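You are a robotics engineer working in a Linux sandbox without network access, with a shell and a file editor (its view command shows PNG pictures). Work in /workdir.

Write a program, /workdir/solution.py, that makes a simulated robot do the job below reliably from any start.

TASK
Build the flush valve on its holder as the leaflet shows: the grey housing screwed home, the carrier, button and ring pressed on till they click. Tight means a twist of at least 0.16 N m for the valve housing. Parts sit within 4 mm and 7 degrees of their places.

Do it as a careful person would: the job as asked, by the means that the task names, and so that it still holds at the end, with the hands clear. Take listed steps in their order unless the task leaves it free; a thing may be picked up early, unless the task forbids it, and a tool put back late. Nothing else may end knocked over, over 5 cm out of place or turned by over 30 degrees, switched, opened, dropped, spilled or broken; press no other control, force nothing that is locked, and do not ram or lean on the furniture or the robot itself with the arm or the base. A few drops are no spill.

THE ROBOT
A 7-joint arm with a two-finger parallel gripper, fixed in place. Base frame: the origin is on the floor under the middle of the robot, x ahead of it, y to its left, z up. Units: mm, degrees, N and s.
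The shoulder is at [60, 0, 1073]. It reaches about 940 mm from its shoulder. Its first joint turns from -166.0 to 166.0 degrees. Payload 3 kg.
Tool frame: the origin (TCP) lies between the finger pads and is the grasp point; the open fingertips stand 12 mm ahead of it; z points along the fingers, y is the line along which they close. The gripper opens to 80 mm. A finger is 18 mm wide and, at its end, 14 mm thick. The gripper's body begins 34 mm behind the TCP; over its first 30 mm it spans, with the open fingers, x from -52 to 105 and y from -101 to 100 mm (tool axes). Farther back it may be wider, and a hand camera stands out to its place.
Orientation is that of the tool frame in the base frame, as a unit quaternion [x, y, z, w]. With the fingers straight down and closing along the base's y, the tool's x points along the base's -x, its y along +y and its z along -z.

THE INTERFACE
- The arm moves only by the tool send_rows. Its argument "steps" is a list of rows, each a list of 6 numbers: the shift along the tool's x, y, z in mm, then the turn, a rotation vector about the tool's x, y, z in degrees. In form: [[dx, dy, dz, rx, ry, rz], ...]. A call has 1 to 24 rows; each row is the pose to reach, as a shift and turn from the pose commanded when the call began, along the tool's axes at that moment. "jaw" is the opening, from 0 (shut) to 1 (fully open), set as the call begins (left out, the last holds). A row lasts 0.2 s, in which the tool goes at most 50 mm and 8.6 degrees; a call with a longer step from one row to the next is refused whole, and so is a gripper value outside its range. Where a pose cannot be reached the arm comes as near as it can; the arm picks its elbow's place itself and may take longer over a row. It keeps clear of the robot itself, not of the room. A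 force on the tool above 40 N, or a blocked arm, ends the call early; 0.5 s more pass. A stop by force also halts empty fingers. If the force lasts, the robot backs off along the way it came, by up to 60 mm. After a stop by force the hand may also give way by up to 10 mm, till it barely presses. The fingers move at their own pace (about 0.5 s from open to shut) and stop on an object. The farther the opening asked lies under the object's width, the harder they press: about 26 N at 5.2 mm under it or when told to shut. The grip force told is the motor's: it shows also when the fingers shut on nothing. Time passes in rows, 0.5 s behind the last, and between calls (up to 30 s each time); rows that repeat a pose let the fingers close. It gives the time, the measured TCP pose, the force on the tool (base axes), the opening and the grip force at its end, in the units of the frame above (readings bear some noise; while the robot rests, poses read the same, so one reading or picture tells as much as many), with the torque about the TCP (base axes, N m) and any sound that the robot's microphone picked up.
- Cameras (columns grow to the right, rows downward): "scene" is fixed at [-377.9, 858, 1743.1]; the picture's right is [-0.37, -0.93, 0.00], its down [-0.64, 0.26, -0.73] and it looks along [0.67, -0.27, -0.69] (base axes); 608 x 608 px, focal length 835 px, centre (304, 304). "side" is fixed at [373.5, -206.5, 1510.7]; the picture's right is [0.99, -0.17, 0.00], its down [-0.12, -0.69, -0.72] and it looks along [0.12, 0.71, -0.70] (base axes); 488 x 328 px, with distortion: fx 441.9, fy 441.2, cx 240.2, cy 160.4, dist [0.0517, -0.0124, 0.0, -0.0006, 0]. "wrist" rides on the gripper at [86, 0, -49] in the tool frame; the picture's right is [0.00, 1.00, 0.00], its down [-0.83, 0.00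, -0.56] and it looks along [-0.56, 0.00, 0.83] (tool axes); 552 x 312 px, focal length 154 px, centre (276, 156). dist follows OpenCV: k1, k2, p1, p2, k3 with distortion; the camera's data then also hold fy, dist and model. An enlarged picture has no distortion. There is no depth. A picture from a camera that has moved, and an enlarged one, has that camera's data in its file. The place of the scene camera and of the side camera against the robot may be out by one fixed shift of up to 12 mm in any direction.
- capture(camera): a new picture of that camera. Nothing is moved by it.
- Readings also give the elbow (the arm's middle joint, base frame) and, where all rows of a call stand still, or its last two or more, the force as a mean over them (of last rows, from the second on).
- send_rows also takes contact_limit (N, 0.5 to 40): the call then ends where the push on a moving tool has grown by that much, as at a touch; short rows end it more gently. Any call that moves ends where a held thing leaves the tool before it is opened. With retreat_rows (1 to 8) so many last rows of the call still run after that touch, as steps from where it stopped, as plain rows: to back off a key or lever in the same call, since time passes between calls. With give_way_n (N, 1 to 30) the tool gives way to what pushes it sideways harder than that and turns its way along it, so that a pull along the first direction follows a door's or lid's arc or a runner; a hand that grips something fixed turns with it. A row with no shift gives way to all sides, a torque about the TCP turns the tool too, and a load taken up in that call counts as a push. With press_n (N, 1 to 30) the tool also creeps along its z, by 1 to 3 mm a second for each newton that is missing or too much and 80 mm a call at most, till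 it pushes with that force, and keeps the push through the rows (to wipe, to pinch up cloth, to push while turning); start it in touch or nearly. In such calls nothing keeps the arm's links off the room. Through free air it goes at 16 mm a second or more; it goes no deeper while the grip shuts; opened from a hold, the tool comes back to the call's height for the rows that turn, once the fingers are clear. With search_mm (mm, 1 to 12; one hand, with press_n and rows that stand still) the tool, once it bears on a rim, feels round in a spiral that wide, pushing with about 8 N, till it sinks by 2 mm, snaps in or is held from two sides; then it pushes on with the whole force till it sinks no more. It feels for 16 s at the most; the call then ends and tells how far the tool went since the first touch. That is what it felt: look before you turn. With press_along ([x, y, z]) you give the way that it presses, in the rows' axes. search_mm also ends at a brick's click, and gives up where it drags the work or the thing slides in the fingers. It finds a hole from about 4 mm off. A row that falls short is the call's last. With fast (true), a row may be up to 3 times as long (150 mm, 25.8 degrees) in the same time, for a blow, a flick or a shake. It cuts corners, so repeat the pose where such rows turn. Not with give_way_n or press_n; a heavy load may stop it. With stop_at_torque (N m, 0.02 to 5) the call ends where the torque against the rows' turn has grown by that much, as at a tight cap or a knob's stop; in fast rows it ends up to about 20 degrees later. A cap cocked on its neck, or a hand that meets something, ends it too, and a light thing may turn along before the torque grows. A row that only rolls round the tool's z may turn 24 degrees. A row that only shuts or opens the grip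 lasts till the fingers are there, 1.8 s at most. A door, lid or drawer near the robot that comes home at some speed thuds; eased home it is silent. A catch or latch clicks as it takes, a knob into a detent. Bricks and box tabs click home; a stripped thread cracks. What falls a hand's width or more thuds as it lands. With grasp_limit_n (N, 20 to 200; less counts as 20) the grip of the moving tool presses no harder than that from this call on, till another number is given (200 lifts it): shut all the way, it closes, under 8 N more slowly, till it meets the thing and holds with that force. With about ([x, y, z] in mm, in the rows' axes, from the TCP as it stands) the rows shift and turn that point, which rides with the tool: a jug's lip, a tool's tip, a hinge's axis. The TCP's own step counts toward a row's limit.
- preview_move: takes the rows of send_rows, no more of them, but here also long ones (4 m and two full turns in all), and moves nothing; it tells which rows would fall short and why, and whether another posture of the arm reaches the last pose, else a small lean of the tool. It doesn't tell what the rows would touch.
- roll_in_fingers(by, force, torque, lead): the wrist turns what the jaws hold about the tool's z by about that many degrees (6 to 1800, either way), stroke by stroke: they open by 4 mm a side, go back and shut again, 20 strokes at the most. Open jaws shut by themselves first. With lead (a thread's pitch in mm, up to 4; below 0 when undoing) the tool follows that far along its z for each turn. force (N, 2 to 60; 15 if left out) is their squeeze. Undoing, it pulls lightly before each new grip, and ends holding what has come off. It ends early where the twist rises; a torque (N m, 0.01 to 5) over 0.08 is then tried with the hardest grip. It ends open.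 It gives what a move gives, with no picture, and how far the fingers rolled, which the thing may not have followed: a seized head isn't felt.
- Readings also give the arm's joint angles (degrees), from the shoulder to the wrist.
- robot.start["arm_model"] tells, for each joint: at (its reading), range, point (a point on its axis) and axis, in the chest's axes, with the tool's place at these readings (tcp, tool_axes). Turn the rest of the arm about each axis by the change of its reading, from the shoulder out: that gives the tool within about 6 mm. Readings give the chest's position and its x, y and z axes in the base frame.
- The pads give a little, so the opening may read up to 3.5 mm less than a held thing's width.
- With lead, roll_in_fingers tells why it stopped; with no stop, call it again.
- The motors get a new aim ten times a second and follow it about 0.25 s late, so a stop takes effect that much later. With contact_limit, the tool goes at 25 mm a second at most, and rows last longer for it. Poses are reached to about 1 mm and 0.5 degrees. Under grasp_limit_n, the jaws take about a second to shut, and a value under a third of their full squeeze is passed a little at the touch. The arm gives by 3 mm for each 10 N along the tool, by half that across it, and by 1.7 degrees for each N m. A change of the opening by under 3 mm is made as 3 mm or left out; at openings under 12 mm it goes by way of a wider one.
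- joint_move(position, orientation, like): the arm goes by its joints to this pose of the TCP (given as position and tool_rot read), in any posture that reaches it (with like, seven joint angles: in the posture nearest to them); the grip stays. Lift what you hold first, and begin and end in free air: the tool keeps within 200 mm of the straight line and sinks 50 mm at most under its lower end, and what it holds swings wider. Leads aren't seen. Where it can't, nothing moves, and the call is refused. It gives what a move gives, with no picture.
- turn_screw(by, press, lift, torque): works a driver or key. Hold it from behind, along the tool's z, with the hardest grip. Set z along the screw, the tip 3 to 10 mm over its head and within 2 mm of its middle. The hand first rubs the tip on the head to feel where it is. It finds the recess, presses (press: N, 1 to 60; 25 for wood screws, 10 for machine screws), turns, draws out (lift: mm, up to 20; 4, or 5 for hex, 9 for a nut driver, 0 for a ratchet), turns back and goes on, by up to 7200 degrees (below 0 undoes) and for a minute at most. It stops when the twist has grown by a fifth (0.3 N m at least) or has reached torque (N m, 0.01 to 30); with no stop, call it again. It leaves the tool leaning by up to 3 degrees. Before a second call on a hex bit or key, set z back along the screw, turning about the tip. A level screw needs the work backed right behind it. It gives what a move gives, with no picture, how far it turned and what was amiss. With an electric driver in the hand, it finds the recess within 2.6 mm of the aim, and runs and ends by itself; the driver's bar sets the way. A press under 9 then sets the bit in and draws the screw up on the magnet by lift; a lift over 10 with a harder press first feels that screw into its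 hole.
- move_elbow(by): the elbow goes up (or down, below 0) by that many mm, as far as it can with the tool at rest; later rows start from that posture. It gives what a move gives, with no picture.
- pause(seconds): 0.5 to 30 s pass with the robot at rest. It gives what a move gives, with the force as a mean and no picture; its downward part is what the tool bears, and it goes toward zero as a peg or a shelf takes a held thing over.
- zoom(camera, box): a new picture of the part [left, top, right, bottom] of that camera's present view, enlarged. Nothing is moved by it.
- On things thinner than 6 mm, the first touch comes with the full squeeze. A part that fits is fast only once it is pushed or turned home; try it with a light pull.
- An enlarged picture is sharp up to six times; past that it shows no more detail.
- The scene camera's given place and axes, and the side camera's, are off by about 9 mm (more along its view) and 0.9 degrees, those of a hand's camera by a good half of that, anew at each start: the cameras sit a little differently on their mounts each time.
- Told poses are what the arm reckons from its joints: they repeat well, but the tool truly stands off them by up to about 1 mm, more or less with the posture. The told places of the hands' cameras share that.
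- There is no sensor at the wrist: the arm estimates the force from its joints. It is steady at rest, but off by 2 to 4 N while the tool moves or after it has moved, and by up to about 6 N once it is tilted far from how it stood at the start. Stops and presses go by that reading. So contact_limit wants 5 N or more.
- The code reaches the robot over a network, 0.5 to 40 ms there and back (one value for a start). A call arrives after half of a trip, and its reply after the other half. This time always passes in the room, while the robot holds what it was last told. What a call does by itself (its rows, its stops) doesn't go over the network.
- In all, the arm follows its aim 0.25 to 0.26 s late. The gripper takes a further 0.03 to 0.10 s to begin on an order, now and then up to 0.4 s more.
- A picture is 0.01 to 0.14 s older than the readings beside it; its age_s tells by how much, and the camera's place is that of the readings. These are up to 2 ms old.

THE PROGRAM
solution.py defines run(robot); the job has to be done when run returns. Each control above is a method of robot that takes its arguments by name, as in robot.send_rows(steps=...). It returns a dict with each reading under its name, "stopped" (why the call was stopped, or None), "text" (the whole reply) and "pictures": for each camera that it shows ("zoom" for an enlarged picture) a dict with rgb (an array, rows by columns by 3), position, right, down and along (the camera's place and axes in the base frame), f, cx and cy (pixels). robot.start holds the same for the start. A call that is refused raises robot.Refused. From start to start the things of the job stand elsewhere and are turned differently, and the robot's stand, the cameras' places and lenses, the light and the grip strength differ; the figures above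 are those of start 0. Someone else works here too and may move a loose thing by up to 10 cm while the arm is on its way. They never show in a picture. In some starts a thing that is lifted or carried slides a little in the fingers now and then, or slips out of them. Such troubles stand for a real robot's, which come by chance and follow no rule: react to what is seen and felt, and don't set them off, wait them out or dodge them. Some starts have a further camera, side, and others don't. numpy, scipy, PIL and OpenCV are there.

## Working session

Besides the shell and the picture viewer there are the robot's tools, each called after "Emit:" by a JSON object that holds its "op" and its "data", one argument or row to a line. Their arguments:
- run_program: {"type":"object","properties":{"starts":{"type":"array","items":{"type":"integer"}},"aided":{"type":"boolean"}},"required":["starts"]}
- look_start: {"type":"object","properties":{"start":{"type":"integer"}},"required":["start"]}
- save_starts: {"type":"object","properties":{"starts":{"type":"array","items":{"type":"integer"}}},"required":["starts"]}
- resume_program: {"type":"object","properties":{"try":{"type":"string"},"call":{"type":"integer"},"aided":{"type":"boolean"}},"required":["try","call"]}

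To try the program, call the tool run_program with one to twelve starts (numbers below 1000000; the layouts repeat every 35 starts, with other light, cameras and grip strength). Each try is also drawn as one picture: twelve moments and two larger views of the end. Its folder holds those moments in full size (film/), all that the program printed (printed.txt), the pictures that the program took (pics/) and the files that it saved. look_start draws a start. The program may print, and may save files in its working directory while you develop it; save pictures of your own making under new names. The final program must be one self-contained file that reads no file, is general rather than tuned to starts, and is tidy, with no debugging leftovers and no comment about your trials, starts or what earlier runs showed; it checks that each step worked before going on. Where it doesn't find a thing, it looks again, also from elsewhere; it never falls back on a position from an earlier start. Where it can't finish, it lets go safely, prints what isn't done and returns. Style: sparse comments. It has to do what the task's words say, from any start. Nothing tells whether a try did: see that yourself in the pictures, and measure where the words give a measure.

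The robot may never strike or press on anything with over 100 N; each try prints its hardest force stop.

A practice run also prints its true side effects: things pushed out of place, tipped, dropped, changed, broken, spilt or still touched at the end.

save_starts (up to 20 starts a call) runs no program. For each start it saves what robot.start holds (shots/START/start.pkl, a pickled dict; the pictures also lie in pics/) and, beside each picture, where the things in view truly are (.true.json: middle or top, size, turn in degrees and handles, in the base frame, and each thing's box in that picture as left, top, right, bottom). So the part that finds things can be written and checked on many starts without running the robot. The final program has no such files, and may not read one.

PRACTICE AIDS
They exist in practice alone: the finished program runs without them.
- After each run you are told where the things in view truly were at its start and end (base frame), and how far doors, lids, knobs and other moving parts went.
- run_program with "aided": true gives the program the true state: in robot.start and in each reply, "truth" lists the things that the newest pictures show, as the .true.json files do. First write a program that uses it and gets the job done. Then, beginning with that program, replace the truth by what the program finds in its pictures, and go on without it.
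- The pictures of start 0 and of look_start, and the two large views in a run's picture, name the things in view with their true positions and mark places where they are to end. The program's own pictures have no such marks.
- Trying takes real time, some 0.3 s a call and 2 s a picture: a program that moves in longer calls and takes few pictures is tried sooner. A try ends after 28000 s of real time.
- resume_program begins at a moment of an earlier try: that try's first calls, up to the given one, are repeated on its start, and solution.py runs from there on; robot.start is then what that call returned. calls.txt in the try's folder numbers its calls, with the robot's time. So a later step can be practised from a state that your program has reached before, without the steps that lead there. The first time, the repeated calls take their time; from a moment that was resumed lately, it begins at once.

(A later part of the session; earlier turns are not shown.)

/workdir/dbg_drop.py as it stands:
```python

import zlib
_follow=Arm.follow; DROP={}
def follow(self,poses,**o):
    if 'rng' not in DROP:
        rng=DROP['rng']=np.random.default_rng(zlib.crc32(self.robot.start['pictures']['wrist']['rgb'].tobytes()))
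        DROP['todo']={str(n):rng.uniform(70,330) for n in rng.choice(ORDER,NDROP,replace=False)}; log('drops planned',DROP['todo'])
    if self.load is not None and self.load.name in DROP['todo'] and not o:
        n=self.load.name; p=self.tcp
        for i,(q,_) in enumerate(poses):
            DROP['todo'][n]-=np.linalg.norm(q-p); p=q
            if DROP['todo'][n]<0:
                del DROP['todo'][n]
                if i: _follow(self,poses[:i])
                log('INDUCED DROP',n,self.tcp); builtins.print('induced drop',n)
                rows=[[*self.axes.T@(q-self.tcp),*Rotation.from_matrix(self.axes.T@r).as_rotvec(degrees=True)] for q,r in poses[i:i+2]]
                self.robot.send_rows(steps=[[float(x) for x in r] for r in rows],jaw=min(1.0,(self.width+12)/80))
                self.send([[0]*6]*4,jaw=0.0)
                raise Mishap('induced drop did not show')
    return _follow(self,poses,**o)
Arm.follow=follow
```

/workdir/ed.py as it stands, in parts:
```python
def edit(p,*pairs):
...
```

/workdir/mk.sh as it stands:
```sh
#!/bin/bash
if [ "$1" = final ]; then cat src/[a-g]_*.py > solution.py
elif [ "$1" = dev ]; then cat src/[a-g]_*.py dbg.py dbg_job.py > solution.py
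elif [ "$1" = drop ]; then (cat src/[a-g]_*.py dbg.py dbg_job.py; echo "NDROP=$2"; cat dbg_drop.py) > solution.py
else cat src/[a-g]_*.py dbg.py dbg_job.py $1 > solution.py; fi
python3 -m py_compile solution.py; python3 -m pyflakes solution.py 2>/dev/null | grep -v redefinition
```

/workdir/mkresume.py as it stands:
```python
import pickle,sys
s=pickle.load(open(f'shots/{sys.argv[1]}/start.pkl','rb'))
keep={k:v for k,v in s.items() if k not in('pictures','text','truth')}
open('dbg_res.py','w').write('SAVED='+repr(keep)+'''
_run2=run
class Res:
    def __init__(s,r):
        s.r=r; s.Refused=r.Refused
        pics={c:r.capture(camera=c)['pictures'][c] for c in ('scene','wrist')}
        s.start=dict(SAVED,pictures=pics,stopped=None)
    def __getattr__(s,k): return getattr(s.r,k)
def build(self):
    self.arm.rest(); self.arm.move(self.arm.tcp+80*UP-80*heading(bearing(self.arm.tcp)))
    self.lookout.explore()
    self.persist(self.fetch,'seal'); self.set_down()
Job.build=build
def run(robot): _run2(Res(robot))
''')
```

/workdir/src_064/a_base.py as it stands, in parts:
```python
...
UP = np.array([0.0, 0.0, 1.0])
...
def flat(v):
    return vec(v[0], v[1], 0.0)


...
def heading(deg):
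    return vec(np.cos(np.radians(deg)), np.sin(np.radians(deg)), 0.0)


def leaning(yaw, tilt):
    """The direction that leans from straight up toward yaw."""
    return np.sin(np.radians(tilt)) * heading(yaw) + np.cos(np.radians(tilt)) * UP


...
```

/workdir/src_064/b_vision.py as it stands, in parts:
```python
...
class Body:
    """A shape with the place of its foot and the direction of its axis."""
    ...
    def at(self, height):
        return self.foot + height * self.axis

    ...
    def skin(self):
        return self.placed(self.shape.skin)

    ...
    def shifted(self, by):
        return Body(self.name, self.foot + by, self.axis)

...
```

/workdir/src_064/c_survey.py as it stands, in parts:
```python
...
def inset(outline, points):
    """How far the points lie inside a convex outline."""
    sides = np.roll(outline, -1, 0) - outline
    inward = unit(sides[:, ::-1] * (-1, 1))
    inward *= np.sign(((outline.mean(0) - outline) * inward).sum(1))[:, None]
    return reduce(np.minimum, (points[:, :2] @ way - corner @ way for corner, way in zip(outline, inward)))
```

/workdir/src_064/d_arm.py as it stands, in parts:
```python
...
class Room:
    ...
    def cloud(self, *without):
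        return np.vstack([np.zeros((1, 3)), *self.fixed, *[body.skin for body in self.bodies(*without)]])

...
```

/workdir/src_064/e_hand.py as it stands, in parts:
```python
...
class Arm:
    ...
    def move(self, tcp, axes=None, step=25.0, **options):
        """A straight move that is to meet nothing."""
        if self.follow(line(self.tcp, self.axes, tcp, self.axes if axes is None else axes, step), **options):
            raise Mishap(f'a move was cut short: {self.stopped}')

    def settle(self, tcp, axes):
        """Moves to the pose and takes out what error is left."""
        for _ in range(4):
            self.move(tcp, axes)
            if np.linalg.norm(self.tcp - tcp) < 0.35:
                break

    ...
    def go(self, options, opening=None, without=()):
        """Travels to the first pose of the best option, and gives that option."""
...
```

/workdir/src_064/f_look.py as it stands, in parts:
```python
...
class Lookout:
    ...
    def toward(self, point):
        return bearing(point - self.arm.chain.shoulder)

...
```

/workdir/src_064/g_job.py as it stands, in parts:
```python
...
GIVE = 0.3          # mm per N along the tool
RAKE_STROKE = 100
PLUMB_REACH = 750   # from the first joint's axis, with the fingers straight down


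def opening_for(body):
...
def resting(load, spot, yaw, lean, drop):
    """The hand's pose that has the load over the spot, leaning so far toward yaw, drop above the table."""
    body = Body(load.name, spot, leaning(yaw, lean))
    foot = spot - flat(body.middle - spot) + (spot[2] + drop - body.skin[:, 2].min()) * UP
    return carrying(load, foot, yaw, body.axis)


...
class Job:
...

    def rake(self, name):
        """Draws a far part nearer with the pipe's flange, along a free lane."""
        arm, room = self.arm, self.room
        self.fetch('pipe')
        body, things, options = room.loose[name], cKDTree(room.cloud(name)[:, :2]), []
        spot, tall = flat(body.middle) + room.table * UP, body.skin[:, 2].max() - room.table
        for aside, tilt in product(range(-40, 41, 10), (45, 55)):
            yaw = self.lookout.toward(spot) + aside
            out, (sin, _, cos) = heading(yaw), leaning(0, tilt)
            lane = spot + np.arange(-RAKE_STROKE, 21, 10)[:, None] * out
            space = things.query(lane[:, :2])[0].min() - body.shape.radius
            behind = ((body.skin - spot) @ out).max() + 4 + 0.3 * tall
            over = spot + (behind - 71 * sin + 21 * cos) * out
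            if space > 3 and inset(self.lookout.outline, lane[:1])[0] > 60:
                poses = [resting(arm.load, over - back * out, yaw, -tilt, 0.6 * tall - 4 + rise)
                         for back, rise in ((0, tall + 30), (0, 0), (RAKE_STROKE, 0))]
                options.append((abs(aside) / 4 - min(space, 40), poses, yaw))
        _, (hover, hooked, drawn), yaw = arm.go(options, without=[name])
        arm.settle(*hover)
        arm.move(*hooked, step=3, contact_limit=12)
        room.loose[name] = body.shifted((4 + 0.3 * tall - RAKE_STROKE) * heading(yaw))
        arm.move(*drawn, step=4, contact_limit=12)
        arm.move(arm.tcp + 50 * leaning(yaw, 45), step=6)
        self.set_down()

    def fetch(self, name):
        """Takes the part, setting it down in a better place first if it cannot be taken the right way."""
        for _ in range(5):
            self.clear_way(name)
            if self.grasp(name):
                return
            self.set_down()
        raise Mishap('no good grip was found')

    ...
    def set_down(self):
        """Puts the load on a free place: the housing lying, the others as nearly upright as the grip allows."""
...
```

```bash
cd /workdir; for f in runs/065*/log.txt; do echo "$(dirname $f): snaps $(grep -c snap $f) torque stops $(grep -ci 'torque\|twist' $f) crack $(grep -ci crack $f) last height $(grep housing_height $f | tail -1 | cut -d']' -f2) presses: $(grep -oE "press \('[a-z]+" $f | cut -d"'" -f2 | tr '\n' ' ')"; done; sed -n 110,301p src/b_vision.py
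```

```text
runs/065_start211: snaps 3 torque stops 2 crack 0 last height  housing_height 0.59 0.97 presses: seal button 
runs/065_start214: snaps 3 torque stops 3 crack 0 last height  housing_height 0.15 0.92 presses: seal 
runs/065_start217: snaps 3 torque stops 2 crack 0 last height  housing_height 0.83 0.91 presses: seal button 
runs/065_start220: snaps 3 torque stops 4 crack 0 last height  housing_height 0.87 0.92 presses: seal 
runs/065_start223: snaps 3 torque stops 2 crack 0 last height  housing_height 0.84 0.98 presses: seal button 
runs/065_start226: snaps 3 torque stops 4 crack 0 last height  housing_height 0.52 0.95 presses: seal button 
runs/065_start229: snaps 3 torque stops 2 crack 0 last height  housing_height 0.39 1.0 presses: seal 
runs/065_start233: snaps 3 torque stops 2 crack 0 last height  housing_height 0.47 0.98 presses: seal button 
        near = np.linalg.norm(points + ahead[:, None] * rays - self.middle, axis=1) < span
        hidden = np.zeros(len(points), bool)
        if near.any():
            t = np.maximum(ahead[near, None] + np.arange(-span, span, 0.7), 0.3)
            hidden[near] = self.contains(points[near, None] + t[..., None] * rays[near, None]).any(1)
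        return hidden


# ---------------------------------------------------------------- pictures

EYE = vec(86, 0, -49)
EYE_AXES = np.column_stack([vec(0, 1, 0), unit(vec(-0.8268, 0, -0.5625)), unit(vec(-0.5625, 0, 0.8268))])


def lookup(image, uv):
    shape = uv.shape[:-1]
    uv = uv.reshape(-1, 2).astype(np.float32)
    uv = np.vstack([uv, np.zeros((-len(uv) % 512, 2), np.float32)]).reshape(-1, 512, 2)
    out = cv2.remap(image, uv, None, cv2.INTER_LINEAR, borderMode=cv2.BORDER_REPLICATE)
    return out.reshape(-1, *image.shape[2:])[:int(np.prod(shape))].reshape(*shape, *image.shape[2:])


def edge_tensor(image):
    tensor = np.zeros_like(image)
    for channel in range(3):
        gx, gy = (cv2.Sobel(image[..., channel], -1, i, 1 - i, scale=1 / 8) for i in (1, 0))
        for k, (a, b) in enumerate(((gx, gx), (gx, gy), (gy, gy))):
            tensor[..., k] += a * b
    return tensor


class View:
    """A picture of the wrist camera. mount holds the camera's shift and turn on the hand, shared by all views."""

    def __init__(self, picture, tcp, axes, width, mount):
        self.rgb = picture['rgb']
        self.f, self.centre = picture['f'], vec(picture['cx'], picture['cy']) - 0.5
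        self.tcp, self.axes, self.width, self.mount = tcp, axes, width, mount
        self.size = vec(self.rgb.shape[1], self.rgb.shape[0])
        self.log = cv2.GaussianBlur(np.log(self.rgb.astype(np.float32) + 12), (0, 0), 0.8)

    @property
    def eye(self):
        return self.tcp + self.axes @ (EYE + self.mount[:3])

    def coarse(self, by):
        """The same view, smaller by that factor."""
        rgb = cv2.resize(self.rgb, None, fx=1 / by, fy=1 / by, interpolation=cv2.INTER_AREA)
        cx, cy = (self.centre + 0.5) / by
        return View({'rgb': rgb, 'f': self.f / by, 'cx': cx, 'cy': cy}, self.tcp, self.axes, self.width, self.mount)

    def project(self, points, mount=None):
        mount = self.mount if mount is None else mount
        d = ((points - self.tcp) @ self.axes - EYE - mount[:3]) @ (EYE_AXES @ turn(mount[3:]))
        return self.centre + self.f * d[..., :2] / np.maximum(d[..., 2:], 1.0)

    def on_plane(self, uv, height):
        d = np.concatenate([(uv - self.centre) / self.f, np.ones_like(uv[..., :1])], -1)
        d = d @ (self.axes @ EYE_AXES @ turn(self.mount[3:])).T
        return self.eye + d * (height - self.eye[2]) / np.minimum(d[..., 2:], -1e-3)

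    def behind_hand(self, points):
        eye = EYE + self.mount[:3]
        rays = (points - self.tcp) @ self.axes - eye
        rays = np.where(np.abs(rays) < 1e-6, 1e-6, rays)
        gap = self.width / 2
        boxes = [((-25, -105, -100), (25, 105, -33))]
        for s in (-1, 1):
            boxes += [((-10.5, s * (gap - 0.5), -10), (10.5, s * (gap + 16), 13.5)),
                      ((-12, s * (gap + 3), -36), (12, s * (gap + 28), -7))]
        hidden = np.zeros(rays.shape[:-1], bool)
        for corners in boxes:
            a, b = (vec(*corners[0]) - eye) / rays, (vec(*corners[1]) - eye) / rays
            enter, leave = np.minimum(a, b).max(-1), np.maximum(a, b).min(-1)
            hidden |= (enter < leave) & (leave > 0) & (enter < 1.0)
        return hidden

    def shows(self, points, bodies=()):
        uv = self.project(points)
        shown = ((uv > 3) & (uv < self.size - 4)).all(-1) & ~self.behind_hand(points)
        for body in bodies:
            shown &= ~body.hides(points, self.eye)
        return shown

    def outline(self, body, others=()):
        """The body's visible edge points, their pixels, normals in the picture and pixels per mm."""
        points, ways = body.edges(self.eye)
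        shown = self.shows(points, [body, *others])
        points, ways = points[shown], ways[shown]
        uv = self.project(points)
        along = unit(self.project(points + 0.1 * ways) - uv + 1e-9)
        depth = (points - self.eye) @ self.axes @ EYE_AXES[:, 2]
        return points, uv, along[:, ::-1] * (1, -1), self.f / np.maximum(depth, 1.0)

    def edge_offsets(self, uv, normals, reach):
        """Distance along each normal to the likeliest edge within reach (pixels), and its strength."""
        steps = np.arange(-np.ceil(reach) - 1, np.ceil(reach) + 1.1, 0.5)
        along = normals[:, ::-1] * (1, -1)
        line = uv[:, None] + steps[None, :, None] * normals[:, None]
        colour = sum(lookup(self.log, line + k * along[:, None]) for k in (-1.5, 0, 1.5)) / 3
        slope = np.linalg.norm(colour[:, 2:] - colour[:, :-2], axis=-1)
        before, here, after, steps = slope[:, :-2], slope[:, 1:-1], slope[:, 2:], steps[2:-2]
        merit = np.where((here >= before) & (here > after), np.sqrt(here), 0) * np.exp(-(steps / reach) ** 2)
        k = (np.arange(len(uv)), merit.argmax(1))
        shift = 0.25 * (after[k] - before[k]) / np.maximum(2 * here[k] - before[k] - after[k], 1e-6)
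        return steps[k[1]] + np.clip(shift, -0.25, 0.25), np.where(merit[k] > 0, here[k], 0)

    def edge_merit(self, uv, normals):
        if not hasattr(self, 'tensor'):
            self.tensor = cv2.GaussianBlur(edge_tensor(self.log), (0, 0), 1.2)
        j = lookup(self.tensor, uv)
        nx, ny = normals[..., 0], normals[..., 1]
        square = j[..., 0] * nx * nx + 2 * j[..., 1] * nx * ny + j[..., 2] * ny * ny
        total = j[..., 0] + j[..., 2]
        return (2 * square - total) / (total + 6e-4)


def merits(view, body, shifts, others=()):
    """How well the body's outline meets edges at each of the shifts."""
    points, uv, normals, scale = view.outline(body, others)
    if len(points) < 12:
        return np.zeros(len(shifts))
    pick = np.linspace(0, len(points) - 1, min(len(points), 160)).astype(int)
    return view.edge_merit(view.project(points[pick] + shifts[:, None]), normals[pick]).mean(1)


def lattice(reach, step, plane=((1, 0, 0), (0, 1, 0))):
    """Shifts in a plane, by one reach or one for each way."""
    u, v = (np.arange(-r, r + 0.01, step) for r in np.broadcast_to(reach, 2))
    return (u[:, None, None] * plane[0] + v[None, :, None] * plane[1]).reshape(-1, 3)


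def search(view, body, reach, others=(), step=0.7, **options):
    """Slides the body to where its outline meets most edges; gives the body and that merit."""
    shifts = lattice(reach, step, **options)
    merit = merits(view, body, shifts, others)
    return body.shifted(shifts[merit.argmax()] * merit.any()), float(merit.max())


def adjust(sights, place, spread, mount_spread=None, reaches=(2.0, 1.3, 0.8, 0.6)):
    """Least squares on edges. place(x) gives the bodies; sights are (view, index of body, bodies that hide it).

    Gives x and the share of outline points that lie on an edge."""
    spread = np.array(list(spread) + list(() if mount_spread is None else mount_spread), float)
    n = len(spread) - (0 if mount_spread is None else 6)
    mount = sights[0][0].mount
    x = np.zeros(len(spread))
    x[n:] = mount[:len(spread) - n]
    share = 0.0
    for reach in reaches:
        bodies, data = place(x[:n]), []
        for view, index, others in sights:
            points, uv, normals, scale = view.outline(bodies[index], others)
            if len(points):
                offset, strength = view.edge_offsets(uv, normals, max(1.5, reach * np.median(scale)))
                weight = strength / (strength + 0.04)
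                data.append((view, index, points, uv + offset[:, None] * normals, normals, scale, weight))
        if not data:
            return x[:n], 0.0

        def misses(y):
            now, out = place(y[:n]), []
            for view, index, points, found, normals, scale, _ in data:
                old, new = bodies[index], now[index]
                d = points - old.foot
                w = np.cross(old.axis, new.axis)
                uv = view.project(new.foot + d + np.cross(w, d), y[n:] if len(y) > n else None)
                out.append(((uv - found) * normals).sum(1) / scale)
            return np.concatenate(out)

        weight = np.concatenate([d[6] for d in data])
        grain = np.maximum(0.25, 0.7 / np.concatenate([d[5] for d in data]))
        for _ in range(4):
            miss = misses(x)
            slopes = np.column_stack([(misses(x + 0.01 * e) - miss) / 0.01 for e in np.eye(len(x))])
            w = weight / (1 + (miss / np.maximum(grain, reach / 3)) ** 2) / (2 * grain) ** 2
            x = x - np.linalg.solve(slopes.T @ (w[:, None] * slopes) + np.diag(spread ** -2),
                                    slopes.T @ (w * miss) + x / spread ** 2)
        mount[:len(x) - n] = x[n:]
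        share = float(np.mean((np.abs(misses(x)) < 2 * grain) & (weight > 0.33)))
    return x[:n], share


def fit(views, body, others=(), shift=(20, 20, 0.01), lean=0.001, axes=np.eye(3), pivot=0.0, **options):
    """Refines one body; shift (mm along axes) and lean (degrees, about the height pivot) say how free it is."""
    a, b = across(body.axis)

    def place(x):
        return [body.turned(turn(x[3] * a + x[4] * b) @ body.axis, pivot).shifted(axes @ x[:3])]

    x, share = adjust([(view, 0, others) for view in views], place, [*shift, lean, lean], **options)
    return place(x)[0], share
```

```bash
cd /workdir; cat src/c_survey.py
```

```text
# ---------------------------------------------------------------- finding things

# Width, depth and height of the leaflet's board and of the holder's block.
LEAFLET = (420, 190, 265)
BLOCK = (140, 110, 18)


def ramp(x, low, high):
    return np.clip((x - low) / (high - low), 0, 1)


def packed(shares):
    return (shares * 255 + 0.5).astype(np.uint8)


def busy(view):
    """How far the picture has edges of all directions round each pixel, as the bare table and its rim have not."""
    tensor = edge_tensor(view.log)
    slope = np.sqrt(tensor[..., :1] + tensor[..., 2:]) + 1e-6
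    tensor *= ramp(slope, 0.015, 0.04) / slope ** 2
    xx, xy, yy = cv2.GaussianBlur(tensor, (0, 0), 5, dst=tensor).transpose(2, 0, 1)
    return ramp((xx + yy) / 2 - np.hypot((xx - yy) / 2, xy), 0.03, 0.2)


def colours(view, table_colour):
    """For each colour, how much each pixel has it, from 0 to 255; judged against the table's colour."""
    maps = {'busy': packed(busy(view))}
    light = view.log.mean(2) - float(table_colour.mean())
    a, b = (view.log[..., k] - view.log[..., 1] - float(table_colour[k] - table_colour[1]) for k in (0, 2))
    table = 1 - ramp(np.hypot(a, b), 0.06, 0.12)
    small = cv2.resize(np.dstack([light * table, table]), None, fx=0.125, fy=0.125, interpolation=cv2.INTER_AREA)
    around = cv2.GaussianBlur(small, (0, 0), 6)
    light -= cv2.resize(around[..., 0] / (around[..., 1] + 0.003), light.shape[::-1])
    plain = ramp(b - a, 0.04, 0.14) * (1 - ramp(b - a, 0.5, 0.7)) * ramp(a + b, -0.4, -0.2)
    return {**maps, 'table': packed(table), 'red': packed(ramp(a, 0.35, 0.55)), 'green': packed(ramp(-a - b, 0.35, 0.6)),
            'blue': packed(ramp(b - a, 0.4, 0.6)), 'dark': packed(plain * ramp(-light, -0.1, 0.15)),
            'grey': packed(plain * ramp(b - a, 0.12, 0.26)), 'white': packed(plain * ramp(light, -0.25, 0.05))}


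def sign_of(name):
    """What gives the part away, whichever side is up."""
    return 'busy' if name in CHROME else SHAPES[name].colour


def grid(centre, reach, step, height):
    x, y = np.meshgrid(*[np.arange(c - reach, c + reach + 1, step) for c in centre[:2]])
    return np.stack([x, y, np.full_like(x, height)], -1)


def peaks(score, places, apart, count):
    """Indices of the best scores whose places lie apart."""
    chosen = []
    for i in np.argsort(-score)[:3000]:
        if len(chosen) < count and all(np.linalg.norm(places[i] - places[k]) > apart for k in chosen):
            chosen.append(i)
    return chosen


def rectangle(length, width, step):
    x, y = np.meshgrid(np.linspace(-0.5, 0.5, int(length / step) + 2), np.linspace(-0.5, 0.5, int(width / step) + 2))
    return x.ravel() * length, y.ravel() * width


def leaflet_points(edge, yaw, along, up):
    """Points of the leaflet's board, whose lower edge has its middle at edge and which leans back toward yaw."""
    back, slope = heading(yaw), unit(vec(*LEAFLET[1:]))
    return edge + along[:, None] * np.cross(UP, back) + up[:, None] * (slope[0] * back + slope[1] * UP)


class Survey:
    """Wide pictures of the table, and what they show."""

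    def __init__(self, views, table, table_colour):
        self.views, self.table = views, table
        self.colours = [colours(view, table_colour) for view in views]
        self.open = []
        for view in views:
            u, v = np.meshgrid(np.arange(0, view.size[0], 8), np.arange(0, view.size[1], 8))
            covered = view.behind_hand(view.on_plane(np.dstack([u, v]), table)).astype(np.uint8)
            self.open.append(255 * (1 - cv2.resize(covered, view.rgb.shape[1::-1])))

    def cover(self, points):
        """Takes the pixels of a known thing out of the search."""
        for view, mask in zip(self.views, self.open):
            hull = cv2.convexHull(np.clip(view.project(points), -9999, 9999).astype(np.int32))
            cv2.polylines(cv2.fillConvexPoly(mask, hull, 0), [hull], True, 0, 8)

    def sample(self, k, colour, points):
        """The colour's amount at the points in view k, and how far each is seen there."""
        view = self.views[k]
        uv = view.project(points)
        seen = lookup(self.open[k], uv) / 255 * ((uv > 0) & (uv < view.size - 1)).all(-1)
        return lookup(self.colours[k][colour], uv) / 255 * seen, seen

    def amount(self, colour, points, views=None):
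        """The colour's mean amount over each set of points."""
        if len(points) > 8000:
            return np.concatenate([self.amount(colour, half, views) for half in np.array_split(points, 2)])
        pairs = [self.sample(k, colour, points) for k in views or range(len(self.views))]
        return sum(a.sum(-1) for a, _ in pairs) / (sum(s.sum(-1) for _, s in pairs) + 0.2 * points.shape[-2])

    def table_outline(self, centre):
        points = grid(centre, 900, 10, self.table)
        mask = (self.amount('table', points[..., None, :]) > 0.4).astype(np.uint8)
        mask = cv2.morphologyEx(mask, cv2.MORPH_OPEN, np.ones((5, 5), np.uint8))
        labels = cv2.connectedComponents(mask)[1]
        largest = np.bincount(labels[mask > 0]).argmax()
        return cv2.convexHull(points[labels == largest][:, :2].astype(np.float32))[:, 0]

    def leaflet(self, centre, facing):
        """The middle of the leaflet's lower edge and the way it leans, with a score."""
        width, height = LEAFLET[0], np.hypot(*LEAFLET[1:])
        along, up = np.linspace(-0.46, 0.46, 8) * width, np.linspace(0.04, 0.7, 4) * height

        def score(edges, yaw, rim):
            sides = np.repeat([-1, 1], len(up))
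            inner = np.r_[along, sides * (width / 2 - rim)], np.r_[np.full(len(along), rim), up, up]
            outer = np.r_[along, sides * (width / 2 + rim)], np.r_[np.full(len(along), -rim), up, up]
            inner, outer = (edges[:, None] + leaflet_points(0, yaw, *p) for p in (inner, outer))
            return self.amount('white', inner) - self.amount('white', outer) + self.amount('table', outer[:, :8]) / 2

        edge, yaw, best = centre, facing, 0.0
        for reach, step, swing, rim in ((500, 25, np.arange(-70, 71, 7), 20), (30, 5, np.arange(-9, 10, 1.5), 6)):
            edges = grid(edge, reach, step, self.table).reshape(-1, 3)
            scores = np.array([score(edges, yaw + s, rim) for s in swing])
            i, k = np.unravel_index(scores.argmax(), scores.shape)
            edge, yaw, best = edges[k], yaw + swing[i], scores.max()
        return edge, yaw, best

    def block_yaw(self, base):
        """The way the holder's long side runs."""
        t = np.linspace(-0.45, 0.45, 12)[:, None]

        def merit(yaw):
            a, b = heading(yaw) * BLOCK[0], heading(yaw + 90) * BLOCK[1]
            points = base.foot + np.vstack([s * u / 2 + t * w for u, w in ((a, b), (b, a)) for s in (-1, 1)])
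            ways = np.repeat(unit(np.array([b, a])), 2 * len(t), 0)
            total = 0
            for view in self.views:
                uv = view.project(points)
                total += view.edge_merit(uv, unit(view.project(points + ways) - uv)[:, ::-1] * (1, -1)).mean()
            return total

        return max(np.arange(0, 180, 1.5), key=merit)

    def contrast(self, k, model, spots):
        """For the model moved to each spot: how far it has its colour in view k, and its surroundings do not."""
        shape = model.shape
        ray = unit(spots + model.middle - self.views[k].eye)
        side = unit(np.cross(model.axis, ray) + 1e-6)
        fore = np.cross(ray, side)
        half = shape.height / 2 * np.abs(fore @ model.axis)[:, None]
        end = half + shape.radius * np.abs(ray @ model.axis)[:, None] + 7
        beside = [s * (shape.radius + 7) * side + t * half * fore for s in (-1, 1) for t in (-0.7, 0, 0.7)]
        beside = (spots + model.middle)[:, None] + np.stack(beside + [end * fore, -end * fore], 1)
        inside = self.sample(k, shape.colour, spots[:, None] + model.placed(shape.paint))[0].mean(1)
        return inside * (1 - self.amount(shape.colour, beside, [k])) ** 2

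    def find(self, name, places, axes=(UP,)):
        """The part's likeliest poses with their scores, best first; its middle is over one of the places."""
        shape, found = SHAPES[name], []
        for k in range(len(self.views)):
            poses, scores = [np.zeros((0, 6))], [np.zeros(0)]
            for axis in axes:
                lift = shape.height / 2 if abs(axis[2]) > 0.5 else shape.radius
                model = Body(name, UP * lift - axis * shape.height / 2, axis)
                probes = model.placed(shape.paint[::max(len(shape.paint) // 7, 1)])
                spots = places[self.amount(shape.colour, places[:, None] + probes, [k]) > 0.14]
                if len(spots):
                    scores.append(self.contrast(k, model, spots))
                    poses.append(np.hstack([spots + model.foot, spots + model.top]))
            poses, scores = np.vstack(poses), np.concatenate(scores)
            for i in peaks(scores, poses, 25, 10):
                if scores[i] > 0.12:
                    found.append(self.judge(Body(name, poses[i, :3], poses[i, 3:] - poses[i, :3]), k))
        return sorted(found, key=lambda pair: -pair[0])

    def clues(self, name, places, outline, lost_at):
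        """Points where the part's middle may be if it lies any way, likeliest first."""
        shape, lying = SHAPES[name], [heading(h) for h in range(0, 360, 15)]
        found = self.find(name, places) + (self.find(name, places, lying) if name in LYING else [])
        found = [body.middle for score, body in sorted(found, key=lambda pair: -pair[0]) if score > 0.3]
        centre, lift = (places.min(0) + places.max(0)) / 2, min(shape.radius, shape.height) * 0.7
        points = grid(centre, np.ptp(places, axis=0).max() / 2, 4, self.table + lift)
        amount = 0
        for k, view in enumerate(self.views):
            behind = view.on_plane(view.project(points), self.table).reshape(-1, 3)
            on_table = (inset(outline, behind) > 18).reshape(points.shape[:2])
            amount = np.maximum(amount, self.sample(k, sign_of(name), points)[0] * on_table)
        amount *= cKDTree(places[:, :2]).query(points[..., :2], distance_upper_bound=5)[0] < 5
        amount = cv2.GaussianBlur(amount, (0, 0), shape.extent / 7)
        tops = (amount == cv2.dilate(amount, np.ones((5, 5)))) & (amount > 0.1)
        merit = amount[tops] / (1 + np.linalg.norm((points[tops] - lost_at)[:, :2], axis=1) / 400)
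        return found[:2] + [points[tops][i] for i in peaks(merit, points[tops], 30, 8)]

    def judge(self, body, k):
        """Settles the body on the edges of view k, and scores it by edges and colour in all views that show it."""
        body = slide([self.views[k]], search(self.views[k], body, 7, step=1.4)[0])[0]
        scores = []
        for i, view in enumerate(self.views):
            here, merit = search(view, body, 3)
            amount, seen = self.sample(i, body.shape.colour, here.placed(body.shape.paint))
            if seen.mean() > 0.7 or i == k:
                scores.append(max(merit, 0) * np.sqrt(amount.mean()))
        return (max(scores) + np.mean(scores)) / 2, body


def right_way_round(view, housing):
    """The housing, with its foot at the end that has the windows."""
    toward = view.eye - housing.middle
    toward = unit(toward - (toward @ housing.axis) * housing.axis)
    phi = np.linspace(-0.9, 0.9, 60)[:, None]
    wall = housing.shape.radius * (np.cos(phi) * toward + np.sin(phi) * np.cross(housing.axis, toward))
    lower, upper = (np.mean([np.abs(np.diff(lookup(view.log, view.project(housing.at(h) + wall)), axis=0)).sum()
                             for h in heights]) for heights in (range(22, 42, 3), range(60, 80, 3)))
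    return housing if lower > upper else housing.flipped


def slide(views, body, others=(), rise=0.01):
    """Refines a body that rests on the table: its place, and its heading if it lies."""
    lying = abs(body.axis[2]) < 0.97

    def place(x):
        return [body.turned(turn(UP * x[3]) @ body.axis, body.shape.height / 2).shifted(x[:3])]

    x, share = adjust([(view, 0, others) for view in views], place, [10, 10, rise, 10 if lying else 0.01],
                      reaches=(4, 2.5, 1.3, 0.7) if lying else (2, 1.2, 0.7))
    return place(x)[0], share


def directions(spacing):
    """Directions all round, about spacing degrees apart."""
    return [leaning(yaw, tilt) for tilt in np.linspace(0, 180, 2 * round(90 / spacing) + 1)
            for yaw in np.linspace(0, 360, int(360 / spacing * np.sin(np.radians(tilt))) + 1, endpoint=False)]


def meeting(views, points):
    """The place nearest to the lines of sight, each from a view to its point."""
    rays = [unit(point - view.eye) for view, point in zip(views, points)]
    planes = [np.eye(3) - np.outer(ray, ray) + 1e-4 * np.eye(3) for ray in rays]
    return np.linalg.solve(sum(planes), sum(plane @ point for plane, point in zip(planes, points)))


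def painted(views, body, others, table_colour):
    """How far the body has its colour where the views show its paint."""
    paint, hiding = body.placed(body.shape.paint), [body] * (body.name in CHROME) + others
    shown = [lookup(colours(view, table_colour)[body.shape.colour], view.project(paint))[view.shows(paint, hiding)]
             for view in views]
    return np.mean(np.r_[0.7, np.concatenate(shown) / 255])


def any_pose(views, name, point, others, table, table_colour):
    """The pose of a part that lies any way with its middle near the point, from several close views; and a score.

    It tries poses that rest on the table, and poses anywhere that the views agree on."""
    shape, resting, free = SHAPES[name], [], []
    grain, half = shape.extent / (32 if name in CHROME else 22), shape.height / 2
    small = [view.coarse(max(grain * view.f / np.linalg.norm(point - view.eye), 1)) for view in views]
    shifts = lattice(13 + shape.extent / 3, 1.3 * grain)
    for axis in directions(13):
        if axis[2] > -0.1 or name not in EITHER_WAY_UP:
            body = Body(name, point - half * axis, axis)
            if point[2] < table + 80:
                body = body.shifted((table - body.skin[:, 2].min()) * UP)
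            merit = np.array([merits(view, body, shifts, others) for view in small])
            resting.append((merit.mean(0).max(), body.shifted(shifts[merit.mean(0).argmax()])))
            seen = body.middle + shifts[merit.argmax(1)]
            middle = meeting(views, seen)
            stray = np.mean([np.linalg.norm(np.cross(middle - p, unit(middle - view.eye))) for view, p in zip(views, seen)])
            free.append((merit.max(1).mean() - 0.02 * stray / grain, body.shifted(middle - body.middle)))
    poses = []
    for _, body in [pair for guesses in (resting, free) for pair in sorted(guesses, key=lambda pair: -pair[0])[:6]]:
        body = fit(small, body, others, (9, 9, 9), 12, pivot=half, reaches=(3 * grain, 2 * grain, grain))[0]
        body, share = fit(views, body, others, (3, 3, 3), 4, pivot=half)
        if abs(body.axis[2]) > 0.97:
            plumb, plumb_share = fit(views, body.turned(np.sign(body.axis[2]) * UP, half), others, (3, 3, 3))
            if plumb_share > share - 0.06:
                body, share = plumb, plumb_share
        if name == 'housing':
            body = right_way_round(views[0], body)
        bare, whole = (sum(len(view.outline(body, hiding)[0]) for view in views) for hiding in (others, ()))
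        paint = painted(views, body, others, table_colour)
        score = share ** 2 * (3 + paint) / 4 if name in CHROME else share * np.sqrt(paint)
        score *= np.sqrt(min(1.3 * bare / (whole + 1), 1))
        sunk = body.skin[:, 2].min() < table - 3 or any(other.contains(body.skin).mean() > 0.1 for other in others)
        poses.append((score * (not sunk), body))
    return max(poses, key=lambda pair: pair[0])


def inset(outline, points):
    """How far the points lie inside a convex outline."""
    sides = np.roll(outline, -1, 0) - outline
    inward = unit(sides[:, ::-1] * (-1, 1))
    inward *= np.sign(((outline.mean(0) - outline) * inward).sum(1))[:, None]
    return reduce(np.minimum, (points[:, :2] @ way - corner @ way for corner, way in zip(outline, inward)))
```

```bash
cd /workdir; python3 - <<'E'
from ed import edit
edit('src/g_job.py',
(("    def rake(self, name):","    def fetch(self, name):"),'''    def rake(self, name):
        """Draws a far part nearer with the pipe's flange, along a free lane."""
        arm, room, body = self.arm, self.room, self.room.loose[name]
        self.fetch('pipe')
        spot, tall = flat(body.middle) + room.table * UP, body.skin[:, 2].max() - room.table
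        things, gap, options = cKDTree(room.cloud(name)[:, :2]), 4 + 0.3 * tall, []
        for aside, tilt in product(range(-40, 41, 10), (45, 55)):
            yaw = self.lookout.toward(spot) + aside
            out, pipe = heading(yaw), Body('pipe', spot, leaning(yaw, -tilt))
            lane = spot + np.arange(-RAKE_STROKE, 21, 10)[:, None] * out
            space = things.query(lane[:, :2])[0].min() - body.shape.radius
            hook = pipe.at(4) - pipe.shape.radius * leaning(yaw, 90 - tilt) - pipe.middle
            behind = spot + (((body.skin - spot) @ out).max() + gap - hook @ out) * out
            if space > 3 and inset(self.lookout.outline, lane[:1])[0] > 60:
                poses = [resting(arm.load, behind - back * out, yaw, -tilt, 0.6 * tall - 4 + rise)
                         for back, rise in ((0, tall + 30), (0, 0), (RAKE_STROKE, 0))]
                options.append((abs(aside) / 4 - min(space, 40), poses, yaw))
        _, (hover, hooked, drawn), yaw = arm.go(options, without=[name])
        arm.settle(*hover)
        arm.move(*hooked, step=3, contact_limit=12)
        room.loose[name] = body.shifted((gap - RAKE_STROKE) * heading(yaw))
        arm.move(*drawn, step=4, contact_limit=12)
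        arm.move(arm.tcp + 50 * leaning(yaw, 45), step=6)
        self.set_down()

'''),
("RAKE_STROKE = 100\nPLUMB_REACH = 750   # from the first joint's axis, with the fingers straight down\n","PLUMB_REACH = 750   # from the first joint's axis, with the fingers straight down\nRAKE_STROKE = 100\n"))
E
python3 mkresume.py 31; ./mk.sh dbg_res.py
```

```text
(no output)
```

Emit:
{"op": "resume_program", "data": {
  "try": "048_start31",
  "call": 297,
  "aided": true
}}

```text
start 31: the program ran to its end; ended at 646 s after 244 calls; force stops 0; side effects: none; picture: runs/066_start31/film.png
truly, at the start (base frame, mm): valve seal middle [369.0, 804.0, 744.0], turned -34.0 degrees; overflow pipe middle [304.0, 653.0, 815.0], turned -31.0 degrees; large float middle [98.0, 726.0, 760.0], turned 53.0 degrees; small float middle [733.0, 296.0, 753.0], turned 42.0 degrees; valve housing middle [527.0, 418.0, 769.0], turned 29.0 degrees; button carrier middle [457.0, 627.0, 757.0], turned -124.0 degrees; half flush button middle [434.0, 219.0, 749.0], turned 87.0 degrees; full flush ring middle [233.0, 444.0, 746.0], turned 88.0 degrees; flush valve leaflet middle [654.0, 697.0, 873.0], turned -40.0 degrees
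truly, at the end (base frame, mm): valve seal middle [259.0, 709.0, 744.0], turned -105.0 degrees; overflow pipe middle [680.0, 410.0, 815.0], turned 37.0 degrees; large float middle [98.0, 726.0, 760.0], turned 53.0 degrees; small float middle [733.0, 296.0, 753.0], turned 42.0 degrees; valve housing middle [527.0, 418.0, 769.0], turned 29.0 degrees; button carrier middle [677.0, 154.0, 757.0], turned 162.0 degrees; half flush button middle [434.0, 219.0, 749.0], turned 87.0 degrees; full flush ring middle [233.0, 444.0, 746.0], turned 88.0 degrees
The flush valve is built.
```

```bash
cd /workdir; grep -E "explore|rake|sight seal|grasp|!|PRINT" runs/066_start31/log.txt | cut -c1-300; ./mk.sh final; cp solution.py final_v4.py; rm -rf src_066; cp -r src src_066; wc solution.py; awk 'length>125' solution.py; grep -nE "open\(|truth|pickle|log\(|TODO|start [0-9]" solution.py; grep -n "#" solution.py
```

```text
[442s 242r #84] explore mount [-10.65   4.07   4.69   0.49  -0.22   0.29] base [368.23 509.74 758.36] {'blue': [99.0, 729.0], 'green': [735.0, 297.0], 'seal': [410.0, 879.0], 'housing': [528.0, 419.0], 'pipe': [681.0, 412.0], 'carrier': [678.0, 155.0], 'ring': [234.0, 446.0], 'button': [435.0, 220.0
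[465s 256r #104] grasp pipe direct True w 25.9 ff 28.9 tilt 0 [33.6 44.9 -0.2 74.9  0.3 60.3 59.9]
[524s 303r #139] rake seal [347.65 809.09 744.36]
[541s 313r #151] sight seal [359.19 806.42 744.36] moved [11.53 -2.67  0.  ] 0.97
[546s 315r #155] sight seal [359.2  806.49 744.36] moved [0.01 0.07 0.  ] 1.0
[553s 320r #164] grasp seal direct False w 43.2 ff 28.6 tilt 24 [  67.3   73.2    4.4   49.5   -6.    33.2 -178.4]
[596s 351r #199] sight seal [200.13 635.64 744.36] moved [0.34 0.2  0.  ] 0.99
[600s 353r #203] sight seal [200.17 635.3  744.36] moved [ 0.04 -0.33  0.  ] 0.99
[608s 358r #212] grasp seal direct True w 43.6 ff 28.4 tilt 0 [ 74.9  40.6   2.8 102.7  -3.1  37.2 -43.2]
[639s 382r #237] PRINT The flush valve is built.
 1853 11441 93357 solution.py
213:        self.log = cv2.GaussianBlur(np.log(self.rgb.astype(np.float32) + 12), (0, 0), 0.8)
66:# ---------------------------------------------------------------- shapes
182:# ---------------------------------------------------------------- pictures
368:# ---------------------------------------------------------------- the parts
406:# ---------------------------------------------------------------- finding things
408:# Width, depth and height of the leaflet's board and of the holder's block.
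702:# ---------------------------------------------------------------- the arm
704:# Balls that cover the arm: how far back along the link, how far out to its side (forearm only), radius.
1053:# ---------------------------------------------------------------- knowing the table
1055:# Views of the base: the camera's heading against facing the robot, the hand's tilt, the base's place in the tool frame.
1058:# Views of a loose part: the hand's tilt, and the part's place along the tool's x.
1060:# Further overviews: degrees aside, distance from the shoulder, the camera's heading against facing the robot.
1283:# ---------------------------------------------------------------- the job
1286:    tip: float      # the fingertips' height over the part's foot, in the grip
1287:    width: float    # the part's width there
1288:    onto: str       # the built part that it is aimed at
1289:    entry: float    # its foot's height over the base's foot where it meets the stack
1290:    home: float     # and where it ends
1291:    bite: float     # how far it has to be on before it may be let go
1292:    push: float     # N, in the grip
1293:    face: float     # the height of the face that fingertips can press on
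1294:    spread: float   # their opening for that
1308:GIVE = 0.3          # mm per N along the tool
1309:PLUMB_REACH = 750   # from the first joint's axis, with the fingers straight down
1414:            with suppress(DeadEnd):     # it gets another chance in its turn
1454:    # -------- taking a part
1645:    # -------- putting it on
1704:            self.lower(floor - 6, 4)    # only lightly onto its thread
1731:    # -------- seating it
```

Emit:
{"op": "run_program", "data": {
  "starts": [400,403,407,411,413,416],
  "aided": false
}}

```text
start 400: the program ran to its end; ended at 1016 s after 852 calls; force stops 0; side effects: none; picture: runs/067_start400/film.png
truly, at the start (base frame, mm): valve seal middle [236.0, 759.0, 744.0], turned 133.0 degrees; overflow pipe middle [303.0, 599.0, 815.0], turned -112.0 degrees; large float middle [368.0, 712.0, 760.0], turned 153.0 degrees; small float middle [591.0, 283.0, 753.0], turned 72.0 degrees; valve housing middle [688.0, 473.0, 769.0], turned -40.0 degrees; button carrier middle [385.0, 449.0, 757.0], turned 130.0 degrees; half flush button middle [597.0, 395.0, 749.0], turned 24.0 degrees; full flush ring middle [791.0, 334.0, 746.0], turned -72.0 degrees
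truly, at the end (base frame, mm): valve seal middle [509.0, 510.0, 786.0], turned 101.0 degrees; overflow pipe middle [509.0, 509.0, 865.0], turned -134.0 degrees; large float middle [509.0, 510.0, 814.0], turned 106.0 degrees; small float middle [510.0, 509.0, 883.0], turned 104.0 degrees; valve housing middle [509.0, 509.0, 820.0], turned -129.0 degrees; button carrier middle [509.0, 509.0, 941.0], turned 150.0 degrees; half flush button middle [509.0, 509.0, 956.0], turned 19.0 degrees; full flush ring middle [509.0, 509.0, 954.0], turned -91.0 degrees
The flush valve is built.

start 403: the program ran to its end; ended at 1130 s after 954 calls; force stops 0; side effects: none; picture: runs/067_start403/film.png
truly, at the start (base frame, mm): valve seal middle [795.0, 470.0, 744.0], turned -125.0 degrees; overflow pipe middle [581.0, 450.0, 815.0], turned -153.0 degrees; large float middle [543.0, 317.0, 760.0], turned -60.0 degrees; small float middle [562.0, 172.0, 753.0], turned -131.0 degrees; valve housing middle [736.0, 27.0, 769.0], turned -25.0 degrees; button carrier middle [690.0, 390.0, 757.0], turned -148.0 degrees; half flush button middle [558.0, 34.0, 749.0], turned 51.0 degrees; full flush ring middle [723.0, -139.0, 746.0], turned -50.0 degrees
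truly, at the end (base frame, mm): valve seal middle [670.0, 150.0, 786.0], turned -60.0 degrees; overflow pipe middle [670.0, 150.0, 865.0], turned -150.0 degrees; large float middle [669.0, 150.0, 814.0], turned -48.0 degrees; small float middle [670.0, 150.0, 883.0], turned -165.0 degrees; valve housing middle [670.0, 150.0, 820.0], turned 165.0 degrees; button carrier middle [670.0, 150.0, 941.0], turned 178.0 degrees; half flush button middle [670.0, 150.0, 956.0], turned 32.0 degrees; full flush ring middle [670.0, 150.0, 954.0], turned -43.0 degrees
carrier: it is not where it was
The flush valve is built.

start 407: the program ran to its end; ended at 994 s after 838 calls; force stops 0; side effects: none; picture: runs/067_start407/film.png
truly, at the start (base frame, mm): valve seal middle [241.0, 777.0, 744.0], turned -160.0 degrees; overflow pipe middle [227.0, 634.0, 815.0], turned 68.0 degrees; large float middle [279.0, 539.0, 760.0], turned -161.0 degrees; small float middle [472.0, 403.0, 753.0], turned 59.0 degrees; valve housing middle [615.0, 276.0, 769.0], turned 1.0 degrees; button carrier middle [315.0, 679.0, 757.0], turned -142.0 degrees; half flush button middle [698.0, 539.0, 749.0], turned -153.0 degrees; full flush ring middle [698.0, 375.0, 746.0], turned -112.0 degrees
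truly, at the end (base frame, mm): valve seal middle [510.0, 510.0, 786.0], turned -141.0 degrees; overflow pipe middle [509.0, 509.0, 865.0], turned 35.0 degrees; large float middle [509.0, 510.0, 814.0], turned -174.0 degrees; small float middle [509.0, 509.0, 883.0], turned 31.0 degrees; valve housing middle [509.0, 509.0, 820.0], turned -165.0 degrees; button carrier middle [509.0, 509.0, 941.0], turned 178.0 degrees; half flush button middle [509.0, 509.0, 956.0], turned 126.0 degrees; full flush ring middle [509.0, 509.0, 954.0], turned -112.0 degrees
The flush valve is built.

start 411: the program ran to its end; ended at 962 s after 805 calls; force stops 0; side effects: none; picture: runs/067_start411/film.png
truly, at the start (base frame, mm): valve seal middle [287.0, 429.0, 744.0], turned 109.0 degrees; overflow pipe middle [416.0, 622.0, 815.0], turned 67.0 degrees; large float middle [72.0, 719.0, 760.0], turned 67.0 degrees; small float middle [534.0, 272.0, 753.0], turned 33.0 degrees; valve housing middle [533.0, 523.0, 769.0], turned -131.0 degrees; button carrier middle [205.0, 777.0, 757.0], turned -87.0 degrees; half flush button middle [466.0, 379.0, 749.0], turned -27.0 degrees; full flush ring middle [653.0, 350.0, 746.0], turned 32.0 degrees
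truly, at the end (base frame, mm): valve seal middle [368.0, 509.0, 786.0], turned 107.0 degrees; overflow pipe middle [368.0, 510.0, 865.0], turned 66.0 degrees; large float middle [368.0, 509.0, 814.0], turned 9.0 degrees; small float middle [368.0, 509.0, 883.0], turned 77.0 degrees; valve housing middle [368.0, 509.0, 820.0], turned -131.0 degrees; button carrier middle [368.0, 510.0, 941.0], turned -167.0 degrees; half flush button middle [368.0, 510.0, 956.0], turned -26.0 degrees; full flush ring middle [368.0, 510.0, 954.0], turned 32.0 degrees
The flush valve is built.

start 413: the program ran to its end; ended at 1398 s after 1139 calls; force stops 0; side effects: none; picture: runs/067_start413/film.png
truly, at the start (base frame, mm): valve seal middle [238.0, 797.0, 744.0], turned -174.0 degrees; overflow pipe middle [514.0, 737.0, 815.0], turned 80.0 degrees; large float middle [308.0, 610.0, 760.0], turned 116.0 degrees; small float middle [532.0, 317.0, 753.0], turned 93.0 degrees; valve housing middle [790.0, 364.0, 769.0], turned -38.0 degrees; button carrier middle [304.0, 755.0, 757.0], turned -51.0 degrees; half flush button middle [402.0, 483.0, 749.0], turned -157.0 degrees; full flush ring middle [598.0, 486.0, 746.0], turned 36.0 degrees
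truly, at the end (base frame, mm): valve seal middle [439.0, 580.0, 786.0], turned 102.0 degrees; overflow pipe middle [439.0, 580.0, 865.0], turned 28.0 degrees; large float middle [438.0, 581.0, 814.0], turned 90.0 degrees; small float middle [438.0, 580.0, 883.0], turned 118.0 degrees; valve housing middle [438.0, 580.0, 820.0], turned -124.0 degrees; button carrier middle [439.0, 580.0, 941.0], turned -66.0 degrees; half flush button middle [439.0, 580.0, 956.0], turned -159.0 degrees; full flush ring middle [439.0, 580.0, 954.0], turned 69.0 degrees
seal: it is not where it was
ring: it is not where it was
The flush valve is built.

start 416: the program ran to its end; ended at 1238 s after 1032 calls; force stops 0; side effects: none; picture: runs/067_start416/film.png
truly, at the start (base frame, mm): valve seal middle [369.0, 804.0, 744.0], turned -34.0 degrees; overflow pipe middle [304.0, 653.0, 815.0], turned -31.0 degrees; large float middle [98.0, 726.0, 760.0], turned 53.0 degrees; small float middle [733.0, 296.0, 753.0], turned 42.0 degrees; valve housing middle [527.0, 418.0, 769.0], turned 29.0 degrees; button carrier middle [457.0, 627.0, 757.0], turned -124.0 degrees; half flush button middle [434.0, 219.0, 749.0], turned 87.0 degrees; full flush ring middle [233.0, 444.0, 746.0], turned 88.0 degrees
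truly, at the end (base frame, mm): valve seal middle [368.0, 510.0, 786.0], turned -128.0 degrees; overflow pipe middle [368.0, 510.0, 865.0], turned -1.0 degrees; large float middle [368.0, 509.0, 814.0], turned 57.0 degrees; small float middle [368.0, 509.0, 883.0], turned 48.0 degrees; valve housing middle [368.0, 509.0, 820.0], turned 90.0 degrees; button carrier middle [368.0, 510.0, 941.0], turned 180.0 degrees; half flush button middle [368.0, 509.0, 956.0], turned 102.0 degrees; full flush ring middle [368.0, 509.0, 954.0], turned 77.0 degrees
seal: it is not where it was
The flush valve is built.
```

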